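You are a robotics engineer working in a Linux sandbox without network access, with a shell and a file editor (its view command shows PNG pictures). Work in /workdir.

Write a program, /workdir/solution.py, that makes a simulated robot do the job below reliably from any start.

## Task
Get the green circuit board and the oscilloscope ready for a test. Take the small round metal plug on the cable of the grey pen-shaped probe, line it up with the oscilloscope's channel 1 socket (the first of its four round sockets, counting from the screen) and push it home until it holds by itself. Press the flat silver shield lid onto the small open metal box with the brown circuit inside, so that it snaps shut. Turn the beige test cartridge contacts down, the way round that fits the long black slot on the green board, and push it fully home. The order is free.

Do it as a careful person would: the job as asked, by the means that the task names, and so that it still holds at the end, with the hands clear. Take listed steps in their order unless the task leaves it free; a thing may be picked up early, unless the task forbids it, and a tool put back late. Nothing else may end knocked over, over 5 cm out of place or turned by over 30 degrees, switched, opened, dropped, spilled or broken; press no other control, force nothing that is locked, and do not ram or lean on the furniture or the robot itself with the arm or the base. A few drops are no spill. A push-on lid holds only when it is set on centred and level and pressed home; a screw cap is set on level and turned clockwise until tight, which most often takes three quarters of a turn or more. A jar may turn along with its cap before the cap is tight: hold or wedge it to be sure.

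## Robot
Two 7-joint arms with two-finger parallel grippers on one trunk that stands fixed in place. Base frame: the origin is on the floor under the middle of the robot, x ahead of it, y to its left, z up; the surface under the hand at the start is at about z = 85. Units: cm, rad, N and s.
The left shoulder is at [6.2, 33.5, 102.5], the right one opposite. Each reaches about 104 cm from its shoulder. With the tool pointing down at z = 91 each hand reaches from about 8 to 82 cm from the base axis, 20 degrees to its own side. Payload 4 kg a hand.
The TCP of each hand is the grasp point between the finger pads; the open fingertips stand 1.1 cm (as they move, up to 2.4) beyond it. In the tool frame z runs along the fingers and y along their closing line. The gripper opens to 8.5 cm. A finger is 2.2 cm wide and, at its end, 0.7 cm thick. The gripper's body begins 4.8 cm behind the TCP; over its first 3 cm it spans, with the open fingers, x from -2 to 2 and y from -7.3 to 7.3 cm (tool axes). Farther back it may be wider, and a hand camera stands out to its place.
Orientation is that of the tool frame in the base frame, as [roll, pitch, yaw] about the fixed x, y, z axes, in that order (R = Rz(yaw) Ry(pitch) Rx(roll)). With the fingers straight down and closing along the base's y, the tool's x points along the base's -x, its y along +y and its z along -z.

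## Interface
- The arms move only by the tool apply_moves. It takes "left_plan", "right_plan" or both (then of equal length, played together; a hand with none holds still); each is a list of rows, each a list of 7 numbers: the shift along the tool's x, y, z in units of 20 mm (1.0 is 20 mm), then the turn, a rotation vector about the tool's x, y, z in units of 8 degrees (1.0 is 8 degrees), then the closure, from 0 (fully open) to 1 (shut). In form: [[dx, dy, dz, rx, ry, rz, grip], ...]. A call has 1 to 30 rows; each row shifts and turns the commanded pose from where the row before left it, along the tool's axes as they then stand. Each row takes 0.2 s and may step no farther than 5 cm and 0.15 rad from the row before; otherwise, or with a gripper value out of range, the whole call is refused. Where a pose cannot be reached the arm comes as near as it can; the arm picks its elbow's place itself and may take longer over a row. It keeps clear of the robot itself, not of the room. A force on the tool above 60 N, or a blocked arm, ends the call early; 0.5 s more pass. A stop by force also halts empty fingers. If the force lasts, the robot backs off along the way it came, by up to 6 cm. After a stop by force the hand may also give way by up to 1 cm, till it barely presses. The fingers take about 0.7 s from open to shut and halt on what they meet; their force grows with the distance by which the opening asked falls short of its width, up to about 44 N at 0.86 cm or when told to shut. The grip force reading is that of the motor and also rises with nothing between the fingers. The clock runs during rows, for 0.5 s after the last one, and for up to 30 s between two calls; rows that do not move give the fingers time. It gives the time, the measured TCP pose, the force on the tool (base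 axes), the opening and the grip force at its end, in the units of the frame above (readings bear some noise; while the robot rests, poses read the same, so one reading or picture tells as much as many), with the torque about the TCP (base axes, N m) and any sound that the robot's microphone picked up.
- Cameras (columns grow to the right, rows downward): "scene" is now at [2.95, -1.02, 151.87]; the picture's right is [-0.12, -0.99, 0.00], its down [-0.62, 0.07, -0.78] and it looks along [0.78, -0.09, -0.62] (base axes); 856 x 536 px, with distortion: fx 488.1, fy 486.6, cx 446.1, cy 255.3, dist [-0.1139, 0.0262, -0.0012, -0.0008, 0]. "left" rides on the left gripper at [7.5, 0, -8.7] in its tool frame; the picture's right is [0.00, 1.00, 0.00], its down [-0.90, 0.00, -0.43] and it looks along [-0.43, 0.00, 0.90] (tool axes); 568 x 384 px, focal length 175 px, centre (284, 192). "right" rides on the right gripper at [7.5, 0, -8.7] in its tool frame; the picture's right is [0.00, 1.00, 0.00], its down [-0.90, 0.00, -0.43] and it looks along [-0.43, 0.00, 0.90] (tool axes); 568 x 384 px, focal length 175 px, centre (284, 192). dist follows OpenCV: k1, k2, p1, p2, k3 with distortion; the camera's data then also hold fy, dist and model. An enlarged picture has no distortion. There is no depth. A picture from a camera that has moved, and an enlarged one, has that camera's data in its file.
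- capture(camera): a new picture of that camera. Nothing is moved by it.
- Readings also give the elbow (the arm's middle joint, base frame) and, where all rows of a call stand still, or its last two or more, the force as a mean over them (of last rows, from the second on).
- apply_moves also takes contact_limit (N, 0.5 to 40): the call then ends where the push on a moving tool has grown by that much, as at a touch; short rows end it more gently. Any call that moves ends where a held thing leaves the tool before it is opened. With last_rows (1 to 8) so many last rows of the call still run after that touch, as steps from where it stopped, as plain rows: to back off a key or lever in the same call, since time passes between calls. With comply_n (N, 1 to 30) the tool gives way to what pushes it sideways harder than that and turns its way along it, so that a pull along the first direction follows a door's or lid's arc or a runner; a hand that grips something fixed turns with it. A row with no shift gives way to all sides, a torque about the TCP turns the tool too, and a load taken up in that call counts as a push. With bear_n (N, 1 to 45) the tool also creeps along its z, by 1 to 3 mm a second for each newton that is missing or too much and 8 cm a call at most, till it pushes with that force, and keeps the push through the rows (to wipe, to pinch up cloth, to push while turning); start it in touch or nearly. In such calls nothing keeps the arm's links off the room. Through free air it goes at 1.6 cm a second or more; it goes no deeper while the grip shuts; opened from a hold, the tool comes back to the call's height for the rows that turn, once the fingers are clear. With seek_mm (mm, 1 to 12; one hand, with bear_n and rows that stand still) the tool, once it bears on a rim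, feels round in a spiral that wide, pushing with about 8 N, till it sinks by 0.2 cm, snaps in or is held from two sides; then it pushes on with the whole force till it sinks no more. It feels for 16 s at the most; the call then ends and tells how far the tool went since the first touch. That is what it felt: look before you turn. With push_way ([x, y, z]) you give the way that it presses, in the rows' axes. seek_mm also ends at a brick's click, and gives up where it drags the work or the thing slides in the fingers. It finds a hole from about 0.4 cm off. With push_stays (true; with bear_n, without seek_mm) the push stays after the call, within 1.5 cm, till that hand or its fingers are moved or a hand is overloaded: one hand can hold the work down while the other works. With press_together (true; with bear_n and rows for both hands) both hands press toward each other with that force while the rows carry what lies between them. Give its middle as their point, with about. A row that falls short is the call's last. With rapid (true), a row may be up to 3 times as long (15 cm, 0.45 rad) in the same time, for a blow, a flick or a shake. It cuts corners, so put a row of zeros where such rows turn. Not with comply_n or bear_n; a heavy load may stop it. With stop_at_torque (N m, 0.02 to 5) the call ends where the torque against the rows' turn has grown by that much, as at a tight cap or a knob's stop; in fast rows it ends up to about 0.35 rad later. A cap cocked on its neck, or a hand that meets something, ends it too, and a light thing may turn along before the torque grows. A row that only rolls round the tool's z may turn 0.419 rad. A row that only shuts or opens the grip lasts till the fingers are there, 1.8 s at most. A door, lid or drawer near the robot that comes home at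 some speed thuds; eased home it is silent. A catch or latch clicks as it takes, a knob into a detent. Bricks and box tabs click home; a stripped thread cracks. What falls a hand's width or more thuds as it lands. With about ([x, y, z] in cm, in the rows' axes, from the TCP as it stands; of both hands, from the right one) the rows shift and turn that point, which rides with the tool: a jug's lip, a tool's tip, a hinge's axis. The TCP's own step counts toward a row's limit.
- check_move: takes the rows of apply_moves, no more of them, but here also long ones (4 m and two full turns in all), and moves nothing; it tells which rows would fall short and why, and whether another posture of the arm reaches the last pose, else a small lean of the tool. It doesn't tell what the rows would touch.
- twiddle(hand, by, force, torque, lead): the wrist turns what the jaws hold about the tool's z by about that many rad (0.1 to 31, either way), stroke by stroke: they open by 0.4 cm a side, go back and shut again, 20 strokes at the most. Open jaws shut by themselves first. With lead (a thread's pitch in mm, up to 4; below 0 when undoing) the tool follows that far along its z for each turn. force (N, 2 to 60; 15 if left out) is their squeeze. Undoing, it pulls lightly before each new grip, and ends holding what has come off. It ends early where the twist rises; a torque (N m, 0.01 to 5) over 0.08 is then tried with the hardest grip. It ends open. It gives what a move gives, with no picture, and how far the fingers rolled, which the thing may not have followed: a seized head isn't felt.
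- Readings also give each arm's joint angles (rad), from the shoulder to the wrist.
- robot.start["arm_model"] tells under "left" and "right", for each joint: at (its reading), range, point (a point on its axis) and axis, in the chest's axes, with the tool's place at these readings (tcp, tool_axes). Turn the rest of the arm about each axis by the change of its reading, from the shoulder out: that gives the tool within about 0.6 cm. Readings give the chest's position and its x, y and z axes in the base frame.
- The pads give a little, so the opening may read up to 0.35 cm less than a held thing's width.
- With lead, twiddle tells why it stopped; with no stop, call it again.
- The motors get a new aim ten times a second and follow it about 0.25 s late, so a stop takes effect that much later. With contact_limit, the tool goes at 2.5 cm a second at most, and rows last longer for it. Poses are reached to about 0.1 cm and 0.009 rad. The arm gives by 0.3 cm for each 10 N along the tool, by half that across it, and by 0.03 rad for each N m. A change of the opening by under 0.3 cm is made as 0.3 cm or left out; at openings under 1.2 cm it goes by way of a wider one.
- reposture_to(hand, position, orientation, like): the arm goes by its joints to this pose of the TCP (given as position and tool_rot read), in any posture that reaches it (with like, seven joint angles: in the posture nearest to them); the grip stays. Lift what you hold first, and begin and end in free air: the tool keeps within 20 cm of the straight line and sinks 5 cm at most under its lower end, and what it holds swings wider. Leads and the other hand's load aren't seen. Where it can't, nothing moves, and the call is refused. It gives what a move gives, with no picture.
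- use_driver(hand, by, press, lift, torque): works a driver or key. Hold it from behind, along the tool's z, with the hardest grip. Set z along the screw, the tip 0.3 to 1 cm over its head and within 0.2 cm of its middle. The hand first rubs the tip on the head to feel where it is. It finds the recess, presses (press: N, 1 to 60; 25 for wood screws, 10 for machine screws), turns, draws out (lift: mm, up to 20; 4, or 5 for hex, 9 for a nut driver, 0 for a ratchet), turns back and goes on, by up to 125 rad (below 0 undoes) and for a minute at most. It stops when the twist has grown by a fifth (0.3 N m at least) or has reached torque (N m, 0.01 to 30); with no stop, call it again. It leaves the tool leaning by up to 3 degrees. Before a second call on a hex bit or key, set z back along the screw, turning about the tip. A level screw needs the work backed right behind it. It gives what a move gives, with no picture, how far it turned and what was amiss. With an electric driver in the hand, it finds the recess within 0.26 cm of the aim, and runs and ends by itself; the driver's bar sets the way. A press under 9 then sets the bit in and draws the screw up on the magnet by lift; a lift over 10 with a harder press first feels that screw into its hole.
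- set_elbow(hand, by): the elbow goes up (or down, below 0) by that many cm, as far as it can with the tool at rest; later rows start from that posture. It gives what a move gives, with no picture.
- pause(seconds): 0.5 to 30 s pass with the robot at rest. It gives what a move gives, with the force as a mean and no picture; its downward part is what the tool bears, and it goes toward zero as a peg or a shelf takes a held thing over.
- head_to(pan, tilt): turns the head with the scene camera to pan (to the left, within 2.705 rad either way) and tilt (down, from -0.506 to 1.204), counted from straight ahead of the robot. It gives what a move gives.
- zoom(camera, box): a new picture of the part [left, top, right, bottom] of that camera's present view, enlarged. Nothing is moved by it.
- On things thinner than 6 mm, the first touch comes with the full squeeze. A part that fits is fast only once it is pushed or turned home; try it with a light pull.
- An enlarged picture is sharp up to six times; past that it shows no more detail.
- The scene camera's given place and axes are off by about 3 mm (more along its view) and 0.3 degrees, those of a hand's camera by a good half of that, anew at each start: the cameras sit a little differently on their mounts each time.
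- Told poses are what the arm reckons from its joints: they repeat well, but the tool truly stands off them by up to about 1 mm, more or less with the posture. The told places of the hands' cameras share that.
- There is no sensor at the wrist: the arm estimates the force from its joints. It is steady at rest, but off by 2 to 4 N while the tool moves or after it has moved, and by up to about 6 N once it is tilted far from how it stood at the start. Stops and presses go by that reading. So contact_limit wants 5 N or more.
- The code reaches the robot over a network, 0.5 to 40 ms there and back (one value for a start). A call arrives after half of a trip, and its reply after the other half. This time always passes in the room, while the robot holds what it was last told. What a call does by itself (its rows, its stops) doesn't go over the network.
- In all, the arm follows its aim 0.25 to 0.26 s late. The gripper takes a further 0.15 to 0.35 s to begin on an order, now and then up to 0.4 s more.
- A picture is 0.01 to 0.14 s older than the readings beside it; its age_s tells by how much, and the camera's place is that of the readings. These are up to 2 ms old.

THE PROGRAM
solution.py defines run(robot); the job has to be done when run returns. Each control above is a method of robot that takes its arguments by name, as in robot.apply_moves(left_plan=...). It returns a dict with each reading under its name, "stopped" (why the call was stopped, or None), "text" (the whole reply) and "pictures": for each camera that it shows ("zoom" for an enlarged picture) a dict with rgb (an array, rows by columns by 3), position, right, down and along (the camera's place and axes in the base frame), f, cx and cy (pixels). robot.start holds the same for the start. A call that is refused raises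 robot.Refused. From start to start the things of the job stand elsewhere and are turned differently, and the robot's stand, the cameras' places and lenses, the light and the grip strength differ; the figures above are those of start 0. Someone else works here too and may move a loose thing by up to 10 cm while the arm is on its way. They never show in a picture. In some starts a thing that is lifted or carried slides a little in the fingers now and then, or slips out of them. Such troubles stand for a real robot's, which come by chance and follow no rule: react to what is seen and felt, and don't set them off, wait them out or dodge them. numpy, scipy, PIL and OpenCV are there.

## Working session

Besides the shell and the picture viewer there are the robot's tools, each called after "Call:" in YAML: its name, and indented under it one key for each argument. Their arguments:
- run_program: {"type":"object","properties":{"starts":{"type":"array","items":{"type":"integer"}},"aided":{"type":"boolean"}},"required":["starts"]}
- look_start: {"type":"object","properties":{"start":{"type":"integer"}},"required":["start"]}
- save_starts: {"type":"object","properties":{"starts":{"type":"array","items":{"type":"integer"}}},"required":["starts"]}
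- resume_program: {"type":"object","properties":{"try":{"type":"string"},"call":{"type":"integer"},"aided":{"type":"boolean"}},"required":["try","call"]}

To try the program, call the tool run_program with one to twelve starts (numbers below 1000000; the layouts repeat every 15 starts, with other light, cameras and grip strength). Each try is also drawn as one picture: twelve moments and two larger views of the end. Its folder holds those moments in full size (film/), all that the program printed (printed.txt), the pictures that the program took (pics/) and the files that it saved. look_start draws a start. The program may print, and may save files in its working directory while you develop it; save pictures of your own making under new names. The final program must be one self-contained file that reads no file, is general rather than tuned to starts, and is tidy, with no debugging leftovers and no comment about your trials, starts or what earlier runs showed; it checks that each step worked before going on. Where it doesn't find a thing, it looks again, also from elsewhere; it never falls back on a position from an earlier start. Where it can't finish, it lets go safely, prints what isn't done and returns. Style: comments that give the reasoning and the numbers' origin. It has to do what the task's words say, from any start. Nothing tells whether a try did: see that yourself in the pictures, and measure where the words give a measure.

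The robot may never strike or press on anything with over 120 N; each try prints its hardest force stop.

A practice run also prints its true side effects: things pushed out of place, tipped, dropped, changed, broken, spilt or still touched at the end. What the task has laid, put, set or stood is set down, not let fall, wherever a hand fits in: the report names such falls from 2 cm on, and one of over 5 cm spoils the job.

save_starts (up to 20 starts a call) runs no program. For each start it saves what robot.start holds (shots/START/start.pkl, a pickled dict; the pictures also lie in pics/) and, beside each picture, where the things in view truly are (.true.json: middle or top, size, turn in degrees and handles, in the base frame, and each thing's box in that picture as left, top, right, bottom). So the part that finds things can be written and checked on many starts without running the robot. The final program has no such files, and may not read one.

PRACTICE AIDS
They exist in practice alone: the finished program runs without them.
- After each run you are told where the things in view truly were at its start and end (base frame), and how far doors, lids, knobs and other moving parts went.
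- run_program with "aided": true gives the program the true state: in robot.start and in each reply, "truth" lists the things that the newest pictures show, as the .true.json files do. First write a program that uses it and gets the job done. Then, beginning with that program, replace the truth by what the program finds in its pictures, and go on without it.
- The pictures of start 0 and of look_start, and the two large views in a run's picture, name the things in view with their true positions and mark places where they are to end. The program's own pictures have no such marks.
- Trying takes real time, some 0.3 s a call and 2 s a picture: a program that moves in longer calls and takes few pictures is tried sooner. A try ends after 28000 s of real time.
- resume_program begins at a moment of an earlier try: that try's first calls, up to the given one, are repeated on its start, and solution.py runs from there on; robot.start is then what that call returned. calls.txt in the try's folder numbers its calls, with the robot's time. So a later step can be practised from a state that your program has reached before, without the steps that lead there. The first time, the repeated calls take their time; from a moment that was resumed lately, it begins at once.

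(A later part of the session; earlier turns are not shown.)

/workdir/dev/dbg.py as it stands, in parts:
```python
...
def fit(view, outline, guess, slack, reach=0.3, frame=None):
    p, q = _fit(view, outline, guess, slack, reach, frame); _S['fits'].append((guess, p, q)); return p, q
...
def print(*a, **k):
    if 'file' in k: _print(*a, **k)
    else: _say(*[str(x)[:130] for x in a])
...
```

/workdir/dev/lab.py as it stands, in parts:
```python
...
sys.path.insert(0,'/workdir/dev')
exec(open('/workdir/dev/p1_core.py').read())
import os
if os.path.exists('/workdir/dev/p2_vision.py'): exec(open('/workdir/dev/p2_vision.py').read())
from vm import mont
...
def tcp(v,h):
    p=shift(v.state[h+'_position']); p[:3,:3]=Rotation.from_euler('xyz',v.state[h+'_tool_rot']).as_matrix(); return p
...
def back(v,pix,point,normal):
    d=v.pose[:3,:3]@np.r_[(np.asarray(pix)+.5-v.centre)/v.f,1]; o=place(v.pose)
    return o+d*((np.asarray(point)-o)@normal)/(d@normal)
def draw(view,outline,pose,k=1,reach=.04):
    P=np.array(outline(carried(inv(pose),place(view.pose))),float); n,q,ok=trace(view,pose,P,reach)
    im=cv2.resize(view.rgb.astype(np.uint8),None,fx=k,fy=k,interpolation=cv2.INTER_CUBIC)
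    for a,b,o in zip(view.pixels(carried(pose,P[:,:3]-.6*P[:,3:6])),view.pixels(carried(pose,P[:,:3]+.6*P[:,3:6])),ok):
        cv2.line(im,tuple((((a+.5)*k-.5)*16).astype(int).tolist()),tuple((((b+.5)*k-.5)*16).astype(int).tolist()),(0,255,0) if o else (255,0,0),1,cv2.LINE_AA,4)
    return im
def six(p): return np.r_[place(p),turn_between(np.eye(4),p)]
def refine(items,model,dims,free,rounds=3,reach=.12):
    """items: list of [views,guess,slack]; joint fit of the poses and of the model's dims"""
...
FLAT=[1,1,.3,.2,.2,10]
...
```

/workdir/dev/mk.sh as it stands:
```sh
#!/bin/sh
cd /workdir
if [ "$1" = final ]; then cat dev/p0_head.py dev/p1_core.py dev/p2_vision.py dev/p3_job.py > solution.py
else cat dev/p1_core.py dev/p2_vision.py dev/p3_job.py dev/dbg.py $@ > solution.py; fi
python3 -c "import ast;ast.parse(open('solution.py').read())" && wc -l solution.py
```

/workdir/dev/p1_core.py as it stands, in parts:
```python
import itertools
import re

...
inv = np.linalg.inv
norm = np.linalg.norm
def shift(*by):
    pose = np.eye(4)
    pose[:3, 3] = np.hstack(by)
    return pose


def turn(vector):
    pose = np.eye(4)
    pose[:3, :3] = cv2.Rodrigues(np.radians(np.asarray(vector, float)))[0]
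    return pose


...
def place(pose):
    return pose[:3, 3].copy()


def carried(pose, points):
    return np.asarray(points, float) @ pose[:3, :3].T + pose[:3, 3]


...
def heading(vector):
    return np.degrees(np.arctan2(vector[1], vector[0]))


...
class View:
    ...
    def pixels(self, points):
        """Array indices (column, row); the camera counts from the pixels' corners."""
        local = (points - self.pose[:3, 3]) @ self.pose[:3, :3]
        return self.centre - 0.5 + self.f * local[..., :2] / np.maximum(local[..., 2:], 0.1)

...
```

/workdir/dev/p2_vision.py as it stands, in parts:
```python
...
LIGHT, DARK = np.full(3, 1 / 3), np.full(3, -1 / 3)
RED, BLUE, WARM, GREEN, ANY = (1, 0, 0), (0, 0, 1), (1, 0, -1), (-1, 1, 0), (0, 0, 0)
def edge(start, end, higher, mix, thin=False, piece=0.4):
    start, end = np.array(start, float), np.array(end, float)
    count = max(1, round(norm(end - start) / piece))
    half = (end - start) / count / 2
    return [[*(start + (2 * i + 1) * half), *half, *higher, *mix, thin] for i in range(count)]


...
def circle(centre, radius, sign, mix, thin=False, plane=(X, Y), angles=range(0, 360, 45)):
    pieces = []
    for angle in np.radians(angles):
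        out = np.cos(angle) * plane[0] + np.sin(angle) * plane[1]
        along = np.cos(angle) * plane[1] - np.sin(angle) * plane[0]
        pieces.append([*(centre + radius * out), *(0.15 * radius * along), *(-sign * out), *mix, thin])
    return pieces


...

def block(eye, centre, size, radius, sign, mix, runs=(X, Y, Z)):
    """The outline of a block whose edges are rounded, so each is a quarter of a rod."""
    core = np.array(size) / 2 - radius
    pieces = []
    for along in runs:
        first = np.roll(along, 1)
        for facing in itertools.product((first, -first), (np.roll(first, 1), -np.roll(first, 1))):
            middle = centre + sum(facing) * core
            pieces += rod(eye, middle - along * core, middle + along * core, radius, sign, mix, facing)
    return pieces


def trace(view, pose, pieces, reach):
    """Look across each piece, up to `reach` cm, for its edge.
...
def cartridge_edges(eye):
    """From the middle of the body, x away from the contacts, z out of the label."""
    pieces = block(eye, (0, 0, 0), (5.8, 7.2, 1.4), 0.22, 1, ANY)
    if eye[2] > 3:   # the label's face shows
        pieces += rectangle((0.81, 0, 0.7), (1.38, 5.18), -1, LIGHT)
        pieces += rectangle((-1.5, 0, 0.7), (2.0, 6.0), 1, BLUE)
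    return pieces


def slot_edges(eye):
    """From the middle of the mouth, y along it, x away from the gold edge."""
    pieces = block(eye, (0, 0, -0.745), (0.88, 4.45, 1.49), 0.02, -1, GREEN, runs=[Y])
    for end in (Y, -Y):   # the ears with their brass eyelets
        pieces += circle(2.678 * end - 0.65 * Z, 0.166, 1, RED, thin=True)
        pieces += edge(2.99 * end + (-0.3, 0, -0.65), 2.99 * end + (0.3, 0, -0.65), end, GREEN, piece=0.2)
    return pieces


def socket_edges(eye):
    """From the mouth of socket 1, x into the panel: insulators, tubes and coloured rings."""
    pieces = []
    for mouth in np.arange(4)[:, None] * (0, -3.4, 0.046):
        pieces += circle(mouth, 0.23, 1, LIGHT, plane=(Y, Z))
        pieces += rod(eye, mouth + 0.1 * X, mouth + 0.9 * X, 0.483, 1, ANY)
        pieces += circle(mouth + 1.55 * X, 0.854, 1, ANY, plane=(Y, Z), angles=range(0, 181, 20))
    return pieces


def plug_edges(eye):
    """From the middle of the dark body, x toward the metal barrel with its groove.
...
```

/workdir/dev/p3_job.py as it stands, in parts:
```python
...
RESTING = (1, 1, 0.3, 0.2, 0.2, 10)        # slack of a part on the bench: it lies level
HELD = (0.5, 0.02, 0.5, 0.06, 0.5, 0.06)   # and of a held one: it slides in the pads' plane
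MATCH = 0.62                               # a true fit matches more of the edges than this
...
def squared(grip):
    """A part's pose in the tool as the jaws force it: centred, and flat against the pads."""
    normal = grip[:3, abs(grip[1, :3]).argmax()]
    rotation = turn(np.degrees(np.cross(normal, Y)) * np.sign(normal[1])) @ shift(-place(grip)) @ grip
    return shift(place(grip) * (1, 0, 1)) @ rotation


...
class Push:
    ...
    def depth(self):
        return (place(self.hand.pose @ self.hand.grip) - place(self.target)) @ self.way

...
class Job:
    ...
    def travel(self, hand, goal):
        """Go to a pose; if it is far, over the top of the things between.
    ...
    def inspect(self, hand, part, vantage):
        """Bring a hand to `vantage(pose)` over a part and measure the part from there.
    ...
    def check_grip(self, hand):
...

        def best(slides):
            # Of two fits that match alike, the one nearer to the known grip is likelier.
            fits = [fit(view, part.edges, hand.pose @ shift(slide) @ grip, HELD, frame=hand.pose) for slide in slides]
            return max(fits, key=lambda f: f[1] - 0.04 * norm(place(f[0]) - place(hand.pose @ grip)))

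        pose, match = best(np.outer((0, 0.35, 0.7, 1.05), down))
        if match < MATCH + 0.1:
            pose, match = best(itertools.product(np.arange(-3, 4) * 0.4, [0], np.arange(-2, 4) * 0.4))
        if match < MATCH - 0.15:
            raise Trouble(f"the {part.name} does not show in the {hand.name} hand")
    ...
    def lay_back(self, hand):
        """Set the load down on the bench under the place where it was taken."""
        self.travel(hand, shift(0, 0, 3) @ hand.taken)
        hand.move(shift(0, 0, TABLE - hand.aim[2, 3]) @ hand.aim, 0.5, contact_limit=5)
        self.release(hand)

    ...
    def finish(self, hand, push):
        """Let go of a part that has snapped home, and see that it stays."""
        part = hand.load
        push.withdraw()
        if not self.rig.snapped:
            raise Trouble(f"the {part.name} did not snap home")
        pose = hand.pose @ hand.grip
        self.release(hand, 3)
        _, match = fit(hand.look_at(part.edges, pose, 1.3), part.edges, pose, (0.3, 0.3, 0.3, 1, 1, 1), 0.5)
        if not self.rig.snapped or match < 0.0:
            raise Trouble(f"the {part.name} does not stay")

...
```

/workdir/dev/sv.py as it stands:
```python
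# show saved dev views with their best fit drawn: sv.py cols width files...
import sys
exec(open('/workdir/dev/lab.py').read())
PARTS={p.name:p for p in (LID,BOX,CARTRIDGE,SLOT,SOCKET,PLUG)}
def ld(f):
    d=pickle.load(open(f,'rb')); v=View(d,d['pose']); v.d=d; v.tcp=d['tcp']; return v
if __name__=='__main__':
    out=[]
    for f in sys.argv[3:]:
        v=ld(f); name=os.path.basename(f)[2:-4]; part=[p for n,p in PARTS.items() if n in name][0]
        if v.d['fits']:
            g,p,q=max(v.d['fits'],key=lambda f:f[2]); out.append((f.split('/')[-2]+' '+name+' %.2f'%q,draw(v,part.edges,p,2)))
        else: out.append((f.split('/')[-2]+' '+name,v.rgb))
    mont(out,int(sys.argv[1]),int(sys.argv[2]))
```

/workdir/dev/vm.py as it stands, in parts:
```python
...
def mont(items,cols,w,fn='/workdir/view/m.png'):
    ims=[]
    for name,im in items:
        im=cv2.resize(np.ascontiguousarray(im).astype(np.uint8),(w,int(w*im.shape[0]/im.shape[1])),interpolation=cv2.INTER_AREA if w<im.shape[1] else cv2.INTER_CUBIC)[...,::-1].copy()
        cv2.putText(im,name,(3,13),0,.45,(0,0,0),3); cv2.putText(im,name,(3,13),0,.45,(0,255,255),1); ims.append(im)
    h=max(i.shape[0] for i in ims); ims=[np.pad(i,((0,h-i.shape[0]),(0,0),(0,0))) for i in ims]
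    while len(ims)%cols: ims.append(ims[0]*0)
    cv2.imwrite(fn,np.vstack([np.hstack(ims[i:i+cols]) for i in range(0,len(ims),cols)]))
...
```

View /workdir/view/m.png

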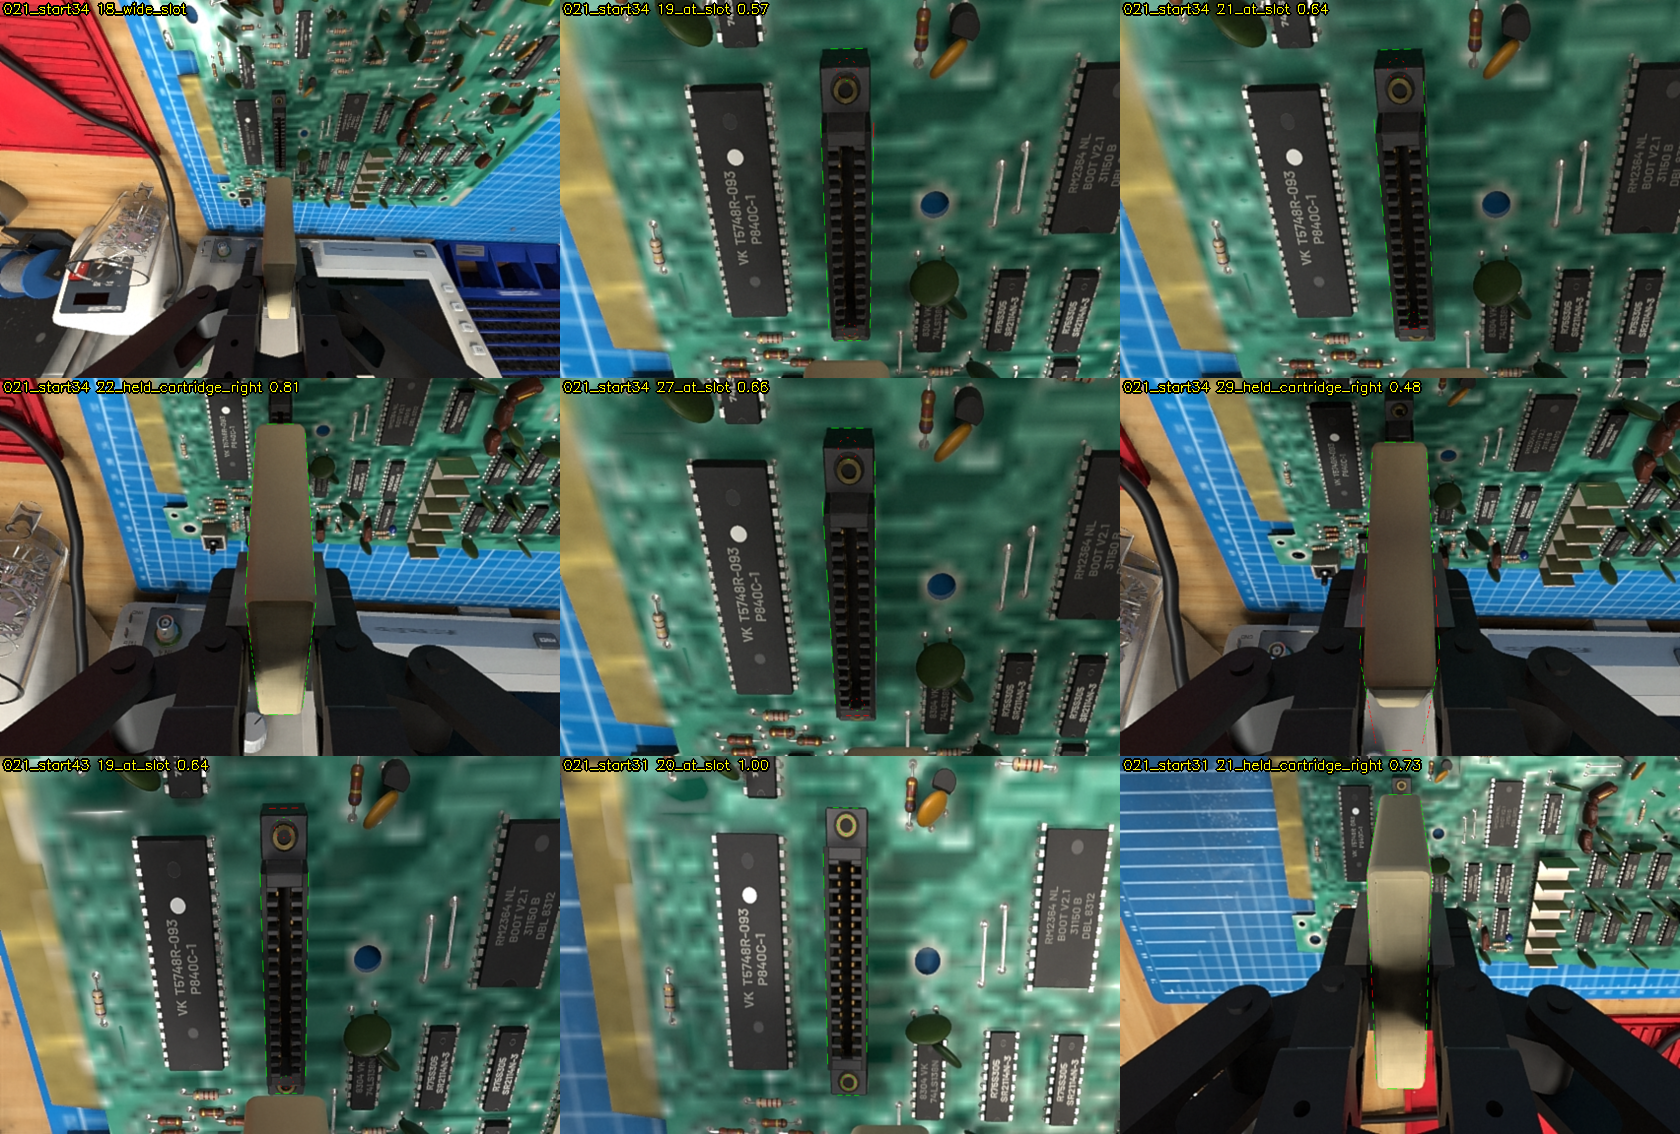

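```bash
cd /workdir && cat > dev/g1.py <<'E'
exec(open('/workdir/dev/sv.py').read().split("if __name__")[0])
fs=sorted(glob.glob('/workdir/runs/02[01]_start*/v_*_at_slot.pkl'))+sorted(glob.glob('/workdir/runs/019_start*/v_*_at_slot.pkl'))
for f in fs:
    v=ld(f); g,p,q=v.d['fits'][0]; print(f[14:],carried(inv(p),place(v.pose)),'%.2f'%q,place(p))
v=ld('/workdir/runs/021_start31/v_20_at_slot.pkl'); p=v.d['fits'][0][1]
for pix,z in (((749-560,895-756),-1.05),((927-560,961-756),-1.5),((785-560,833-756),-1.05),((720-560,1068-756),-1.05),((1040-560,987-756),-1.05),((1040-560,830-756),-1.05)):
    print(carried(inv(p),back(v,np.array(pix)*v.rgb.shape[1]/560,carried(p,(0,0,z)),Z)))
w=ld('/workdir/runs/021_start34/v_21_at_slot.pkl')
mont([('a',cv2.resize(v.rgb.astype(np.uint8),None,fx=2,fy=2,interpolation=cv2.INTER_CUBIC)),('b',cv2.resize(w.rgb.astype(np.uint8),None,fx=2,fy=2,interpolation=cv2.INTER_CUBIC))],2,900)
E
python3 dev/g1.py
```

```text
020_start16/v_11_at_slot.pkl [ 0.126 -0.167 17.766] 1.00 [60.287  4.784 87.224]
020_start17/v_11_at_slot.pkl [-0.49  -1.037 17.974] 1.00 [60.152 -0.203 87.175]
020_start19/v_11_at_slot.pkl [ 0.121  6.133 20.396] 0.68 [77.084  1.478 87.262]
020_start28/v_11_at_slot.pkl [-0.164  2.521 19.522] 1.00 [72.339 -0.515 87.149]
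021_start30/v_19_at_slot.pkl [-0.197  1.785 17.069] 1.00 [51.388  2.751 87.129]
021_start31/v_20_at_slot.pkl [ 0.588  1.487 17.163] 1.00 [60.147  4.827 87.211]
021_start34/v_19_at_slot.pkl [ 0.046  7.788 12.16 ] 0.57 [76.692  1.476 87.798]
021_start34/v_21_at_slot.pkl [ 0.739  8.321 13.526] 0.64 [77.023  1.466 86.98 ]
021_start34/v_25_at_slot.pkl [ 0.021  7.965 12.096] 0.59 [77.08   1.466 87.459]
021_start34/v_27_at_slot.pkl [ 0.503  8.273 12.509] 0.66 [77.014  1.449 87.552]
021_start34/v_31_at_slot.pkl [-0.001  7.662 11.108] 0.45 [76.777  1.435 87.776]
021_start34/v_33_at_slot.pkl [ 0.254  7.985 11.783] 0.66 [76.752  1.47  87.787]
021_start34/v_36_at_slot.pkl [ 0.066  7.487 11.183] 0.61 [76.936  1.429 87.407]
021_start34/v_38_at_slot.pkl [ 0.602  8.793 11.854] 0.70 [77.21   1.471 87.285]
021_start34/v_42_at_slot.pkl [-0.098  8.629 11.003] 0.66 [77.192  1.45  87.271]
021_start34/v_46_at_slot.pkl [-0.609  9.331 10.337] 0.75 [76.836  1.915 87.071]
021_start38/v_19_at_slot.pkl [-0.617  1.581 17.213] 1.00 [60.24  -5.182 87.133]
021_start40/v_20_at_slot.pkl [ 0.121 -0.089 17.404] 1.00 [60.112  9.88  87.224]
021_start43/v_19_at_slot.pkl [ 0.002  6.739 14.034] 0.64 [72.226 -0.516 87.293]
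019_start0/v_19_at_slot.pkl [-0.281 -0.963 18.42 ] 1.00 [51.345  2.741 87.206]
019_start16/v_19_at_slot.pkl [ 0.073 -0.159 17.823] 1.00 [60.238  4.737 87.186]
019_start4/v_15_at_slot.pkl [-0.183  4.73  19.929] 0.91 [77.152  1.479 87.23 ]
019_start4/v_18_at_slot.pkl [-0.676  4.058 20.483] 0.93 [77.312  1.464 87.21 ]
019_start4/v_21_at_slot.pkl [-0.31   4.019 20.422] 0.93 [77.382  1.342 87.226]
019_start4/v_24_at_slot.pkl [-0.284  6.089 20.838] 0.64 [77.328  1.347 87.44 ]
[-2.143  1.323 -1.098]
[ 1.851 -0.006 -1.459]
[-1.297  2.532 -1.079]
[-3.095 -2.476 -1.118]
[ 4.453 -0.489 -0.952]
[ 4.129  2.68  -0.959]
```

View /workdir/view/m.png

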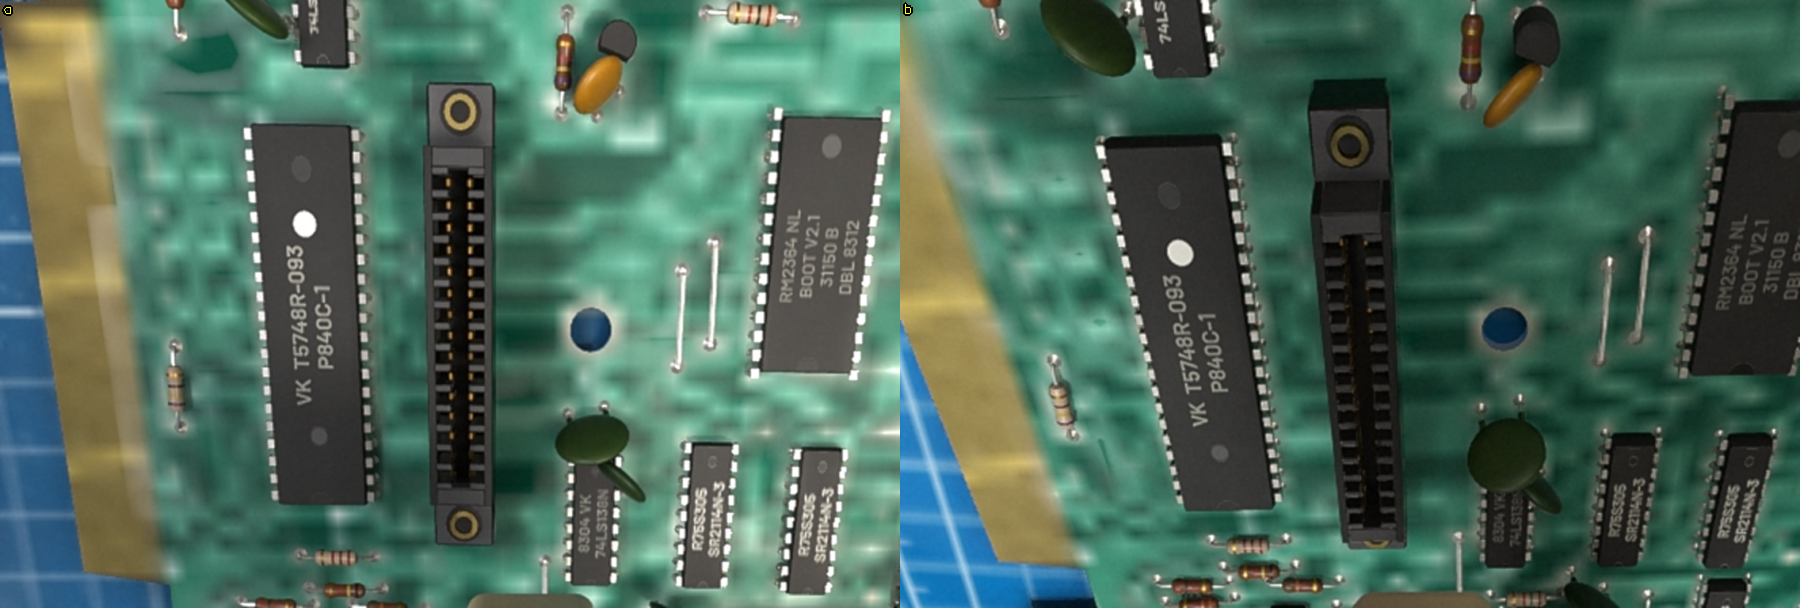

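```bash
cd /workdir && cat > dev/g2.py <<'E'
exec(open('/workdir/dev/sv.py').read().split("if __name__")[0])
def model(eye,dx=-2.143,dy=1.323,dz=-1.1,dr=.17,hx=1.851,hy=0.,hz=-1.49,hr=.28,ear=2.99,foot=-1.49,ez=-.65,ey=2.678,base=-1.49):
    pieces = block(eye, (0, 0, base/2), (0.88, 4.45, -base), 0.02, -1, GREEN, runs=[Y])
    pieces += circle(np.array((dx,dy,dz)),dr,1,LIGHT)+circle(np.array((hx,hy,hz)),hr,-1,LIGHT)
    for end in (Y, -Y):
        slope=(2.2-eye@end)/eye[2]
        if slope<0.4: pieces += circle(ey * end + ez * Z, 0.166, 1, RED, thin=True)
        z=foot if eye@end>3 else ez
        pieces += edge(ear * end + (-0.3, 0, z), ear * end + (0.3, 0, z), end, GREEN, piece=0.2)
    return pieces
fs=sorted(glob.glob('/workdir/runs/02[01]_start*/v_*_at_slot.pkl'))+sorted(glob.glob('/workdir/runs/019_start*/v_*_at_slot.pkl'))
items=[]
for f in fs:
    v=ld(f); g=v.d['fits'][0][0]; p,q=fit(v,model,g,RESTING if 'RESTING' in globals() else FLAT)
    print(f[14:],carried(inv(p),place(v.pose)),'%.2f'%q,place(p),'%.2f'%heading(p[:,0])); items.append([[v],p,FLAT])
import inspect
d={k:v.default for k,v in inspect.signature(model).parameters.items() if k!='eye'}
d,P=refine(items,model,d,['dx','dy','dz','dr','hx','hy','hz','hr','ear','foot'])
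for f,p,it in zip(fs,P,items): print(f[14:],place(p),'%.2f'%heading(p[:,0]),'%.2f'%fit(it[0][0],lambda e:model(e,**d),p,FLAT)[1])
E
python3 dev/g2.py
```

```text
020_start16/v_11_at_slot.pkl [ 0.045 -0.155 17.764] 0.92 [60.287  4.784 87.226] -1.03
020_start17/v_11_at_slot.pkl [-0.512 -1.008 17.976] 0.92 [60.152 -0.204 87.173] -0.80
020_start19/v_11_at_slot.pkl [-0.004  6.285 20.543] 0.67 [77.134  1.481 87.084] 95.32
020_start28/v_11_at_slot.pkl [-0.292  2.506 19.533] 0.97 [72.34  -0.514 87.139] 90.47
021_start30/v_19_at_slot.pkl [-0.313  1.794 17.064] 0.95 [51.389  2.751 87.132] 4.63
021_start31/v_20_at_slot.pkl [ 0.566  1.504 17.154] 0.97 [60.147  4.827 87.219] -0.79
021_start34/v_19_at_slot.pkl [ 0.06   8.604 12.482] 0.90 [77.215  1.516 87.282] 95.08
021_start34/v_21_at_slot.pkl [ 0.631  8.744 13.284] 0.96 [77.302  1.508 87.137] 95.08
021_start34/v_25_at_slot.pkl [-0.058  8.692 12.049] 0.92 [77.502  1.503 87.295] 94.91
021_start34/v_27_at_slot.pkl [ 0.671  8.936 12.66 ] 0.88 [77.48   1.466 87.259] 94.99
021_start34/v_31_at_slot.pkl [-0.117  8.466 11.43 ] 0.88 [77.32   1.498 87.268] 94.61
021_start34/v_33_at_slot.pkl [ 0.592  8.82  12.262] 0.79 [77.386  1.473 87.156] 94.63
021_start34/v_36_at_slot.pkl [-0.016  8.141 11.116] 0.90 [77.312  1.459 87.279] 94.63
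021_start34/v_38_at_slot.pkl [ 0.646  9.076 11.844] 0.88 [77.352  1.475 87.187] 94.70
021_start34/v_42_at_slot.pkl [-0.159  8.683 10.997] 0.85 [77.293  1.458 87.313] 94.66
021_start34/v_46_at_slot.pkl [-0.841  9.302  9.995] 0.73 [76.689  1.88  87.285] 92.78
021_start38/v_19_at_slot.pkl [-0.648  1.597 17.209] 0.90 [60.24  -5.183 87.134] -1.10
021_start40/v_20_at_slot.pkl [ 0.031 -0.081 17.404] 0.92 [60.113  9.879 87.224] -0.75
021_start43/v_19_at_slot.pkl [-0.064  7.015 14.011] 0.88 [72.38  -0.514 87.256] 90.58
019_start0/v_19_at_slot.pkl [-0.408 -0.954 18.417] 0.92 [51.346  2.741 87.207] 4.79
019_start16/v_19_at_slot.pkl [-0.018 -0.149 17.822] 0.92 [60.239  4.737 87.188] -1.00
019_start4/v_15_at_slot.pkl [-0.279  4.677 19.963] 0.90 [77.154  1.48  87.208] 95.14
019_start4/v_18_at_slot.pkl [-0.688  4.15  20.439] 0.92 [77.31   1.463 87.234] 95.36
019_start4/v_21_at_slot.pkl [-0.402  4.015 20.427] 0.93 [77.383  1.343 87.22 ] 95.54
019_start4/v_24_at_slot.pkl [-0.398  6.165 21.031] 0.72 [77.407  1.356 87.247] 95.71
{'dx': -2.16, 'dy': 1.325, 'dz': -1.055, 'dr': 0.157, 'hx': 1.817, 'hy': 0.0, 'hz': -1.444, 'hr': 0.296, 'ear': 2.986, 'foot': -1.529, 'ez': -0.65, 'ey': 2.678, 'base': -1.49} med 0.0026 n 1364
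020_start16/v_11_at_slot.pkl [60.287  4.785 87.24 ] -1.04 1.00
020_start17/v_11_at_slot.pkl [60.151 -0.202 87.194] -0.82 1.00
020_start19/v_11_at_slot.pkl [77.133  1.482 87.138] 95.32 0.79
020_start28/v_11_at_slot.pkl [72.348 -0.514 87.135] 90.45 1.00
021_start30/v_19_at_slot.pkl [51.389  2.746 87.136] 4.63 1.00
021_start31/v_20_at_slot.pkl [60.15   4.822 87.218] -0.88 0.82
021_start34/v_19_at_slot.pkl [77.218  1.517 87.292] 95.09 1.00
021_start34/v_21_at_slot.pkl [77.298  1.51  87.14 ] 94.86 0.88
021_start34/v_25_at_slot.pkl [77.471  1.5   87.355] 94.90 1.00
021_start34/v_27_at_slot.pkl [77.463  1.469 87.311] 94.95 1.00
021_start34/v_31_at_slot.pkl [77.324  1.499 87.277] 94.59 1.00
021_start34/v_33_at_slot.pkl [77.318  1.477 87.283] 94.60 1.00
021_start34/v_36_at_slot.pkl [77.317  1.46  87.288] 94.65 1.00
021_start34/v_38_at_slot.pkl [77.302  1.479 87.272] 94.66 1.00
021_start34/v_42_at_slot.pkl [77.293  1.458 87.285] 94.67 0.98
021_start34/v_46_at_slot.pkl [76.702  1.884 87.258] 92.82 0.75
021_start38/v_19_at_slot.pkl [60.24  -5.188 87.141] -1.07 1.00
021_start40/v_20_at_slot.pkl [60.113  9.88  87.235] -0.76 1.00
021_start43/v_19_at_slot.pkl [72.395 -0.513 87.21 ] 90.61 0.94
019_start0/v_19_at_slot.pkl [51.345  2.744 87.227] 4.77 1.00
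019_start16/v_19_at_slot.pkl [60.239  4.739 87.202] -1.00 1.00
019_start4/v_15_at_slot.pkl [77.151  1.48  87.244] 95.14 0.97
019_start4/v_18_at_slot.pkl [77.311  1.463 87.246] 95.36 1.00
019_start4/v_21_at_slot.pkl [77.385  1.343 87.23 ] 95.54 1.00
019_start4/v_24_at_slot.pkl [77.393  1.356 87.278] 95.68 0.75
```

```bash
cd /workdir && cat > dev/g3.py <<'E'
exec(open('/workdir/dev/g2.py').read().split("fs=sorted")[0])
d={'dx': -2.16, 'dy': 1.325, 'dz': -1.055, 'dr': 0.157, 'hx': 1.817, 'hy': 0.0, 'hz': -1.444, 'hr': 0.296, 'ear': 2.986, 'foot': -1.529}
out=[]
for f in ('021_start31/v_20','021_start34/v_21','020_start19/v_11','021_start43/v_19'):
    v=ld(f'/workdir/runs/{f}_at_slot.pkl'); m=lambda e:model(e,**d); p,q=fit(v,m,v.d['fits'][0][0],FLAT)
    P=np.array(m(carried(inv(p),place(v.pose))),float); n,s,ok=trace(v,p,P,.06); pts=carried(p,P[ok,:3])
    r=((v.pixels(pts)-s)*n).sum(1)*v.depth(pts)/v.f
    print(f,q,place(p),'\n',[(tuple(a.round(2).tolist()),round(float(b),3)) for a,b in zip(P[ok,:3],r) if abs(b)>.02],'\n missing',P[~ok,:3].round(2).tolist())
    im=draw(v,m,p,3); out.append((f,im[:,im.shape[1]//5:-im.shape[1]//4]))
mont(out,4,450)
E
python3 dev/g3.py
```

```text
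021_start31/v_20 0.8166666666666667 [60.148  4.823 87.232] 
 [((0.44, -2.0, -1.47), 0.032), ((0.44, -1.6, -1.47), 0.038), ((0.44, -1.2, -1.47), 0.04), ((0.44, -0.8, -1.47), 0.044), ((0.44, -0.4, -1.47), 0.036), ((0.44, 0.0, -1.47), 0.033), ((0.44, 0.4, -1.47), 0.041), ((0.44, 0.8, -1.47), 0.043), ((0.44, 1.2, -1.47), 0.042), ((0.44, 1.6, -1.47), 0.04), ((0.44, 2.0, -1.47), 0.04)] 
 missing []
021_start34/v_21 0.8846153846153846 [77.306  1.505 87.134] 
 [((2.11, 0.0, -1.44), -0.054), ((2.03, 0.21, -1.44), -0.038), ((1.61, 0.21, -1.44), 0.037), ((1.52, 0.0, -1.44), 0.054), ((1.61, -0.21, -1.44), 0.04), ((2.03, -0.21, -1.44), -0.047)] 
 missing []
020_start19/v_11 0.7884615384615384 [77.129  1.481 87.124] 
 [] 
 missing [[0.17, 2.68, -0.65], [0.12, 2.8, -0.65], [0.0, 2.84, -0.65], [-0.12, 2.8, -0.65], [-0.17, 2.68, -0.65], [-0.12, 2.56, -0.65], [-0.0, 2.51, -0.65], [0.12, 2.56, -0.65], [-0.2, 2.99, -1.53], [0.0, 2.99, -1.53], [0.2, 2.99, -1.53]]
021_start43/v_19 0.9230769230769231 [72.396 -0.513 87.203] 
 [((1.61, -0.21, -1.44), 0.029), ((0.0, -2.99, -0.65), 0.062), ((0.2, -2.99, -0.65), 0.065)] 
 missing [[-0.2, -2.99, -0.65]]
```

View /workdir/view/m.png

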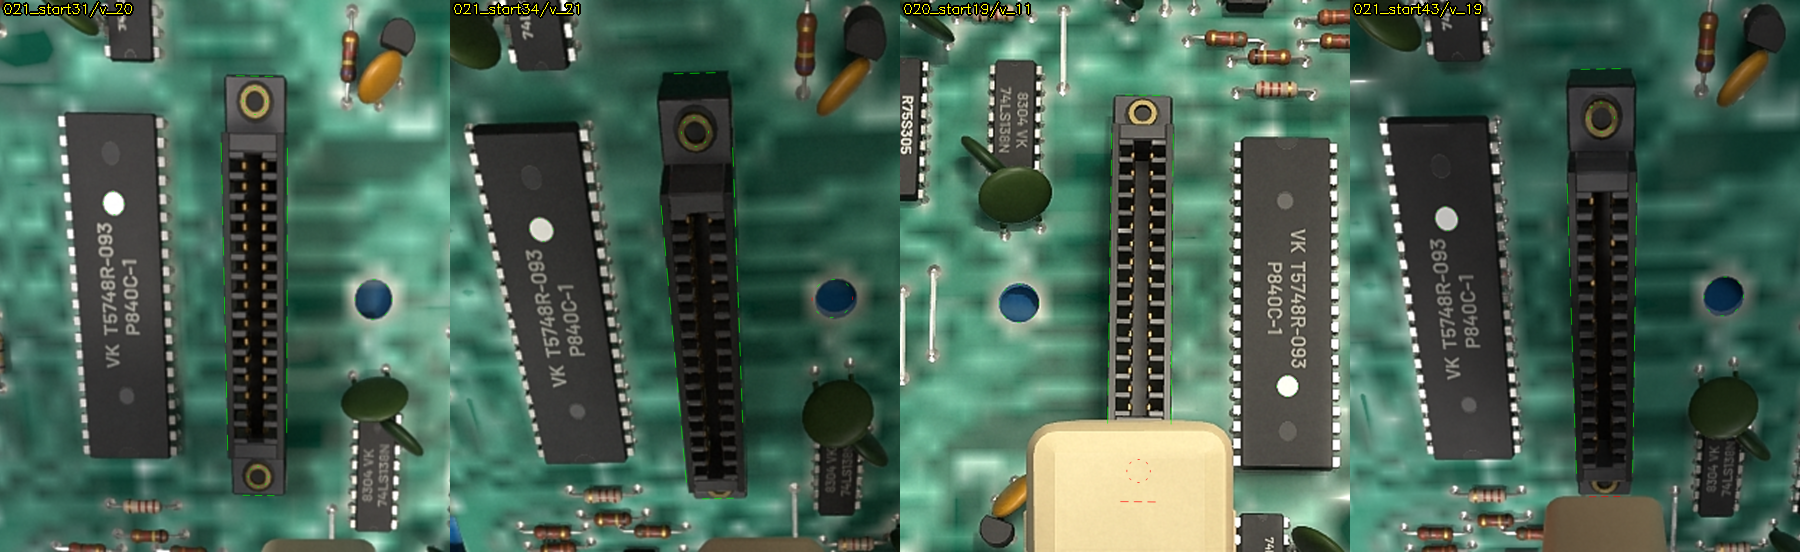

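```bash
cd /workdir && cat > dev/g4.py <<'E'
exec(open('/workdir/dev/sv.py').read().split("if __name__")[0])
def model(eye,dx=-2.16,dy=1.325,dz=-1.055,dr=.157,hx=1.817,hy=0.,hz=-1.444,hr=.296,ear=2.986,foot=-1.53,ez=-.65,ey=2.678,w=.44,a0=3.05,a1=3.05,b0=3.5,b1=3.5,wz=-1.35,c0=-2.47,c1=-2.52):
    pieces=[]
    for side in (X,-X): pieces+=edge(w*side-2.2*Y,w*side+2.2*Y,side,GREEN)
    pieces += circle(np.array((dx,dy,dz)),dr,1,LIGHT)+circle(np.array((hx,hy,hz)),hr,-1,LIGHT)
    pieces += edge((a0,-.3,wz),(a1,.6,wz),X,LIGHT,thin=True,piece=.3)+edge((b0,.05,wz),(b1,.95,wz),X,LIGHT,thin=True,piece=.3)
    pieces += edge((-2.4,c0,dz),(-1.5,c1,dz),-Y,GREEN,piece=.3)
    for end in (Y, -Y):
        slope=(2.2-eye@end)/eye[2]
        if slope<0.4: pieces += circle(ey * end + ez * Z, 0.166, 1, RED, thin=True)
        z=foot if eye@end>3 else ez
        pieces += edge(ear * end + (-0.3, 0, z), ear * end + (0.3, 0, z), end, GREEN, piece=0.2)
    return pieces
fs=sorted(glob.glob('/workdir/runs/02[01]_start*/v_*_at_slot.pkl'))+sorted(glob.glob('/workdir/runs/019_start*/v_*_at_slot.pkl'))
def best(v,m,g):
    ray=place(g)-place(v.pose); ray/=norm(ray)
    return max((fit(v,m,shift(k*ray)@g,FLAT) for k in (0,-.3,.3)),key=lambda f:f[1])
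if __name__=='__main__':
    items=[[[ld(f)],None,FLAT] for f in fs]
    for it in items: it[1]=best(it[0][0],model,it[0][0].d['fits'][0][0])[0]
    import inspect
    d={k:v.default for k,v in inspect.signature(model).parameters.items() if k!='eye'}
    d,P=refine(items,model,d,['dx','dy','dz','dr','hx','hy','hz','hr','ear','foot','w','a0','a1','b0','b1','wz','c0','c1'],reach=.2,rounds=4)
    for f,it in zip(fs,items):
        v=it[0][0]; m=lambda e:model(e,**d); g=v.d['fits'][0][0]; p,q=best(v,m,g); p1,q1=fit(v,m,g,FLAT)
        print(f[14:29],carried(inv(p),place(v.pose)).round(1),place(p),'%.2f'%heading(p[:,0]),'%.2f'%q,'single %.2f'%q1,(place(p1)-place(p)).round(2))
E
python3 dev/g4.py
```

```text
{'dx': -2.165, 'dy': 1.327, 'dz': -1.059, 'dr': 0.157, 'hx': 1.817, 'hy': -0.003, 'hz': -1.47, 'hr': 0.296, 'ear': 2.986, 'foot': -1.537, 'ez': -0.65, 'ey': 2.678, 'w': 0.442, 'a0': 3.11, 'a1': 3.102, 'b0': 3.557, 'b1': 3.531, 'wz': -1.35, 'c0': -2.517, 'c1': -2.507} med 0.0024 n 1592
020_start16/v_1 [ 0.2 -0.2 17.8] [60.287  4.784 87.232] -1.03 1.00 single 1.00 [0. 0. 0.]
020_start17/v_1 [-0.4 -1.1 18. ] [60.149 -0.204 87.193] -0.80 1.00 single 1.00 [0. 0. 0.]
020_start19/v_1 [ 0.1  6.3 20.5] [77.137  1.482 87.108] 95.34 0.82 single 0.82 [0. 0. 0.]
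020_start28/v_1 [-0.2  2.6 19.6] [72.346 -0.515 87.116] 90.44 1.00 single 1.00 [0. 0. 0.]
021_start30/v_1 [-0.2  1.8 17.1] [51.388  2.747 87.124] 4.62 1.00 single 1.00 [0. 0. 0.]
021_start31/v_2 [ 1.   1.6 17.1] [60.15   4.82  87.224] -0.85 1.00 single 1.00 [0. 0. 0.]
021_start34/v_1 [ 0.2  8.5 12.6] [77.218  1.517 87.295] 95.12 0.95 single 0.95 [0. 0. 0.]
021_start34/v_2 [ 0.9  8.7 13.1] [77.236  1.522 87.287] 95.19 0.95 single 0.95 [0. 0. 0.]
021_start34/v_2 [ 0.   8.6 12.1] [77.474  1.501 87.344] 94.95 0.95 single 0.95 [0. 0. 0.]
021_start34/v_2 [ 0.6  8.9 12.6] [77.455  1.476 87.332] 94.91 0.95 single 0.95 [0. 0. 0.]
021_start34/v_3 [-0.   8.3 11.5] [77.326  1.499 87.277] 94.62 0.95 single 0.95 [0. 0. 0.]
021_start34/v_3 [ 0.5  8.8 12.1] [77.312  1.483 87.298] 94.65 0.95 single 0.95 [0. 0. 0.]
021_start34/v_3 [ 0.1  8.  11.2] [77.318  1.46  87.288] 94.69 0.95 single 0.95 [0. 0. 0.]
021_start34/v_3 [ 0.7  9.  11.7] [77.284  1.486 87.313] 94.80 0.95 single 0.95 [0. 0. 0.]
021_start34/v_4 [-0.1  8.7 11. ] [77.298  1.458 87.284] 94.70 0.95 single 0.95 [0. 0. 0.]
021_start34/v_4 [-0.8  9.3 10. ] [76.711  1.883 87.254] 92.80 0.95 single 0.95 [0. 0. 0.]
021_start38/v_1 [-0.6  1.6 17.2] [60.234 -5.185 87.127] -1.10 1.00 single 1.00 [0. 0. 0.]
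021_start40/v_2 [ 0.1 -0.1 17.4] [60.112  9.88  87.223] -0.76 1.00 single 1.00 [0. 0. 0.]
021_start43/v_1 [ 0.   7.  14.1] [72.402 -0.514 87.191] 90.63 0.95 single 0.95 [0. 0. 0.]
019_start0/v_19 [-0.3 -1.  18.4] [51.345  2.741 87.219] 4.79 1.00 single 1.00 [0. 0. 0.]
019_start16/v_1 [ 0.1 -0.2 17.8] [60.239  4.738 87.193] -0.99 1.00 single 1.00 [0. 0. 0.]
019_start4/v_15 [-0.2  4.8 20. ] [77.158  1.479 87.177] 95.15 0.97 single 0.97 [0. 0. 0.]
019_start4/v_18 [-0.5  4.2 20.4] [77.314  1.457 87.215] 95.35 1.00 single 1.00 [0. 0. 0.]
019_start4/v_21 [-0.3  4.1 20.4] [77.387  1.343 87.193] 95.55 1.00 single 1.00 [0. 0. 0.]
019_start4/v_24 [-0.2  6.4 21. ] [77.423  1.359 87.183] 95.71 0.79 single 0.79 [0. 0. 0.]
```

```bash
cd /workdir && grep -n -E "call|Trouble" runs/021_start34/log.txt | tail -12 | cut -c1-250; python3 - <<'E'
p='/workdir/dev/p2_vision.py'; s=open(p).read()
a=s.index('def slot_edges'); b=s.index('def socket_edges')
s=s[:a]+'''def slot_edges(eye):
    """From the middle of the mouth, y along it, x away from the gold edge.

    A chip's dot and end, a hole and two wires beside it tell how far off it is.
    """
    pieces = (circle((-2.165, 1.327, -1.06), 0.157, 1, LIGHT) + circle((1.817, 0, -1.47), 0.296, -1, LIGHT)
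              + edge((-2.4, -2.515, -1.06), (-1.5, -2.51, -1.06), -Y, GREEN, piece=0.3)
              + edge((3.11, -0.3, -1.35), (3.1, 0.6, -1.35), X, LIGHT, thin=True, piece=0.3)
              + edge((3.555, 0.05, -1.35), (3.53, 0.95, -1.35), X, LIGHT, thin=True, piece=0.3))
    for side in (X, -X):
        pieces += edge(0.44 * side - 2.2 * Y, 0.44 * side + 2.2 * Y, side, GREEN)
    for end in (Y, -Y):   # the ears with their brass eyelets, unless the housing hides them
        if 2.2 - eye @ end < 0.4 * eye[2]:
            rim = 2.99 * end - (1.53 if eye @ end > 3 else 0.65) * Z
            pieces += circle(2.678 * end - 0.65 * Z, 0.166, 1, RED, thin=True)
            pieces += edge(rim - 0.3 * X, rim + 0.3 * X, end, GREEN, piece=0.2)
    return pieces


'''+s[b:]
s=s.replace("pieces.append([*(centre + radius * out)","pieces.append([*(centre + radius * out)")
s=s.replace('''def block(eye, centre, size, radius, sign, mix, runs=(X, Y, Z)):''','''def block(eye, size, radius, sign, mix):''')
s=s.replace("for along in runs:","for along in (X, Y, Z):").replace("middle = centre + sum(facing) * core","middle = sum(facing) * core")
s=s.replace("block(eye, (0, 0, 0), (5.8, 7.2, 1.4), 0.22, 1, ANY)","block(eye, (5.8, 7.2, 1.4), 0.22, 1, ANY)")
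open(p,'w').write(s)
p='/workdir/dev/p3_job.py'; s=open(p).read()
def rep(a,b):
    global s
    assert s.count(a)==1,a
    s=s.replace(a,b)
rep('''        def best(slides):
            # Of two fits that match alike, the one nearer to the known grip is likelier.
            fits = [fit(view, part.edges, hand.pose @ shift(slide) @ grip, HELD, frame=hand.pose) for slide in slides]
            return max(fits, key=lambda f: f[1] - 0.04 * norm(place(f[0]) - place(hand.pose @ grip)))

        pose, match = best(np.outer((0, 0.35, 0.7, 1.05), down))
        if match < MATCH + 0.1:
            pose, match = best(itertools.product(np.arange(-3, 4) * 0.4, [0], np.arange(-2, 4) * 0.4))
''','''        def best(changes):
            # Of two fits that match alike, the one nearer to the known grip is likelier.
            fits = [fit(view, part.edges, hand.pose @ change @ grip, HELD, frame=hand.pose) for change in changes]
            return max(fits, key=lambda f: f[1] - 0.04 * norm(place(f[0]) - place(hand.pose @ grip)))

        slides = [shift(slide * down) for slide in (0, 0.35, 0.7, 1.05)]
        pose, match = best(slides)
        if match < MATCH + 0.1:   # a push or the cable may also have shoved or turned it
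            pose, match = best(slides + [shift(x, 0, z) @ turn(angle * Y) for x in (-0.6, 0, 0.6)
                                         for z in (-0.6, 0, 0.6) for angle in range(-24, 25, 8)])
''')
rep("match < 0.0:","match < MATCH - 0.2:")
rep('''        self.travel(hand, shift(0, 0, 3) @ hand.taken)
''','''        with contextlib.suppress(Trouble):
            self.travel(hand, shift(0, 0, 3) @ hand.taken)
''')
open(p,'w').write(s)
p='/workdir/dev/p1_core.py'; s=open(p).read()
s=s.replace("import itertools\n","import contextlib\nimport itertools\n"); open(p,'w').write(s)
E
cat > dev/g5.py <<'E'
exec(open('/workdir/dev/sv.py').read().split("if __name__")[0])
for f in sorted(glob.glob('/workdir/runs/021_start*/v_*_at_slot.pkl'))[:6]:
    v=ld(f); p,q=fit(v,slot_edges,v.d['fits'][0][0],FLAT); print(place(p),q)
exec(open('/workdir/dev/p3_job.py').read())
v=ld('/workdir/runs/021_start34/v_29_held_cartridge_right.pkl'); grip=squared(v.d['old']); t=time.time()
fits=[fit(v,cartridge_edges,v.tcp@shift(x,0,z)@turn(a*Y)@grip,HELD,frame=v.tcp) for x in(-.6,0,.6) for z in(-.6,0,.6) for a in range(-24,25,8)]
print(time.time()-t)
for p,q in sorted(fits,key=lambda f:-f[1])[:5]: print(six(inv(v.tcp)@p@inv(grip)),q)
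E
python3 dev/g5.py; dev/mk.sh
```

```text
38:128.3 lined up cartridge call 92 [ 0.24  0.1  -0.05  0.01 -0.04 -0.05] twist 159 strain 0.91 lean 23 q7 156
57:162.6 #109 Trouble: the cartridge did not snap home.
63:171.6 lined up cartridge call 121 [ 0.32 -0.02  0.02 -0.19 -0.3   0.11] twist 158 strain 0.91 lean 24 q7 154
84:197.2 #141 Trouble: the cartridge did not snap home.
97:277.8 lined up cartridge call 191 [ 0.89 -0.12 -0.04  0.01 -0.06  0.2 ] twist 159 strain 0.91 lean 25 q7 152
117:302.7 #210 Trouble: the cartridge did not snap home.
121:314.2 lined up cartridge call 219 [ 0.49 -0.08 -0.02 -0.16 -0.02  0.26] twist 158 strain 0.90 lean 26 q7 151
140:354.1 #236 Trouble: the cartridge did not snap home.
144:361.6 #245 Trouble: the right hand cannot reach [77.  2. 91.].
145:363.9 Traceback (most recent call last):
162:    raise Trouble(f"the {hand.name} hand cannot reach {place(goal).round()}")
163:<run_path>.Trouble: the right hand cannot reach [75.  2. 97.]
[51.388  2.748 87.126] 1.0
[60.149  4.82  87.225] 1.0
[77.217  1.517 87.3  ] 1.0
[77.233  1.522 87.294] 1.0
[77.472  1.501 87.35 ] 1.0
[77.455  1.474 87.334] 1.0
5.0803773403167725
[-0.546 -0.008 -0.066  0.067 15.841  0.107] 0.953125
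[-0.547 -0.008 -0.066  0.059 15.802  0.103] 0.9375
[-0.946  0.003 -0.697  0.066 14.963 -0.039] 0.7666666666666667
[ 0.103 -0.061 -0.603  0.166 16.061 -0.09 ] 0.75
[-0.483  0.007 -0.359 -0.068  9.858 -0.063] 0.6875
1148 solution.py
```

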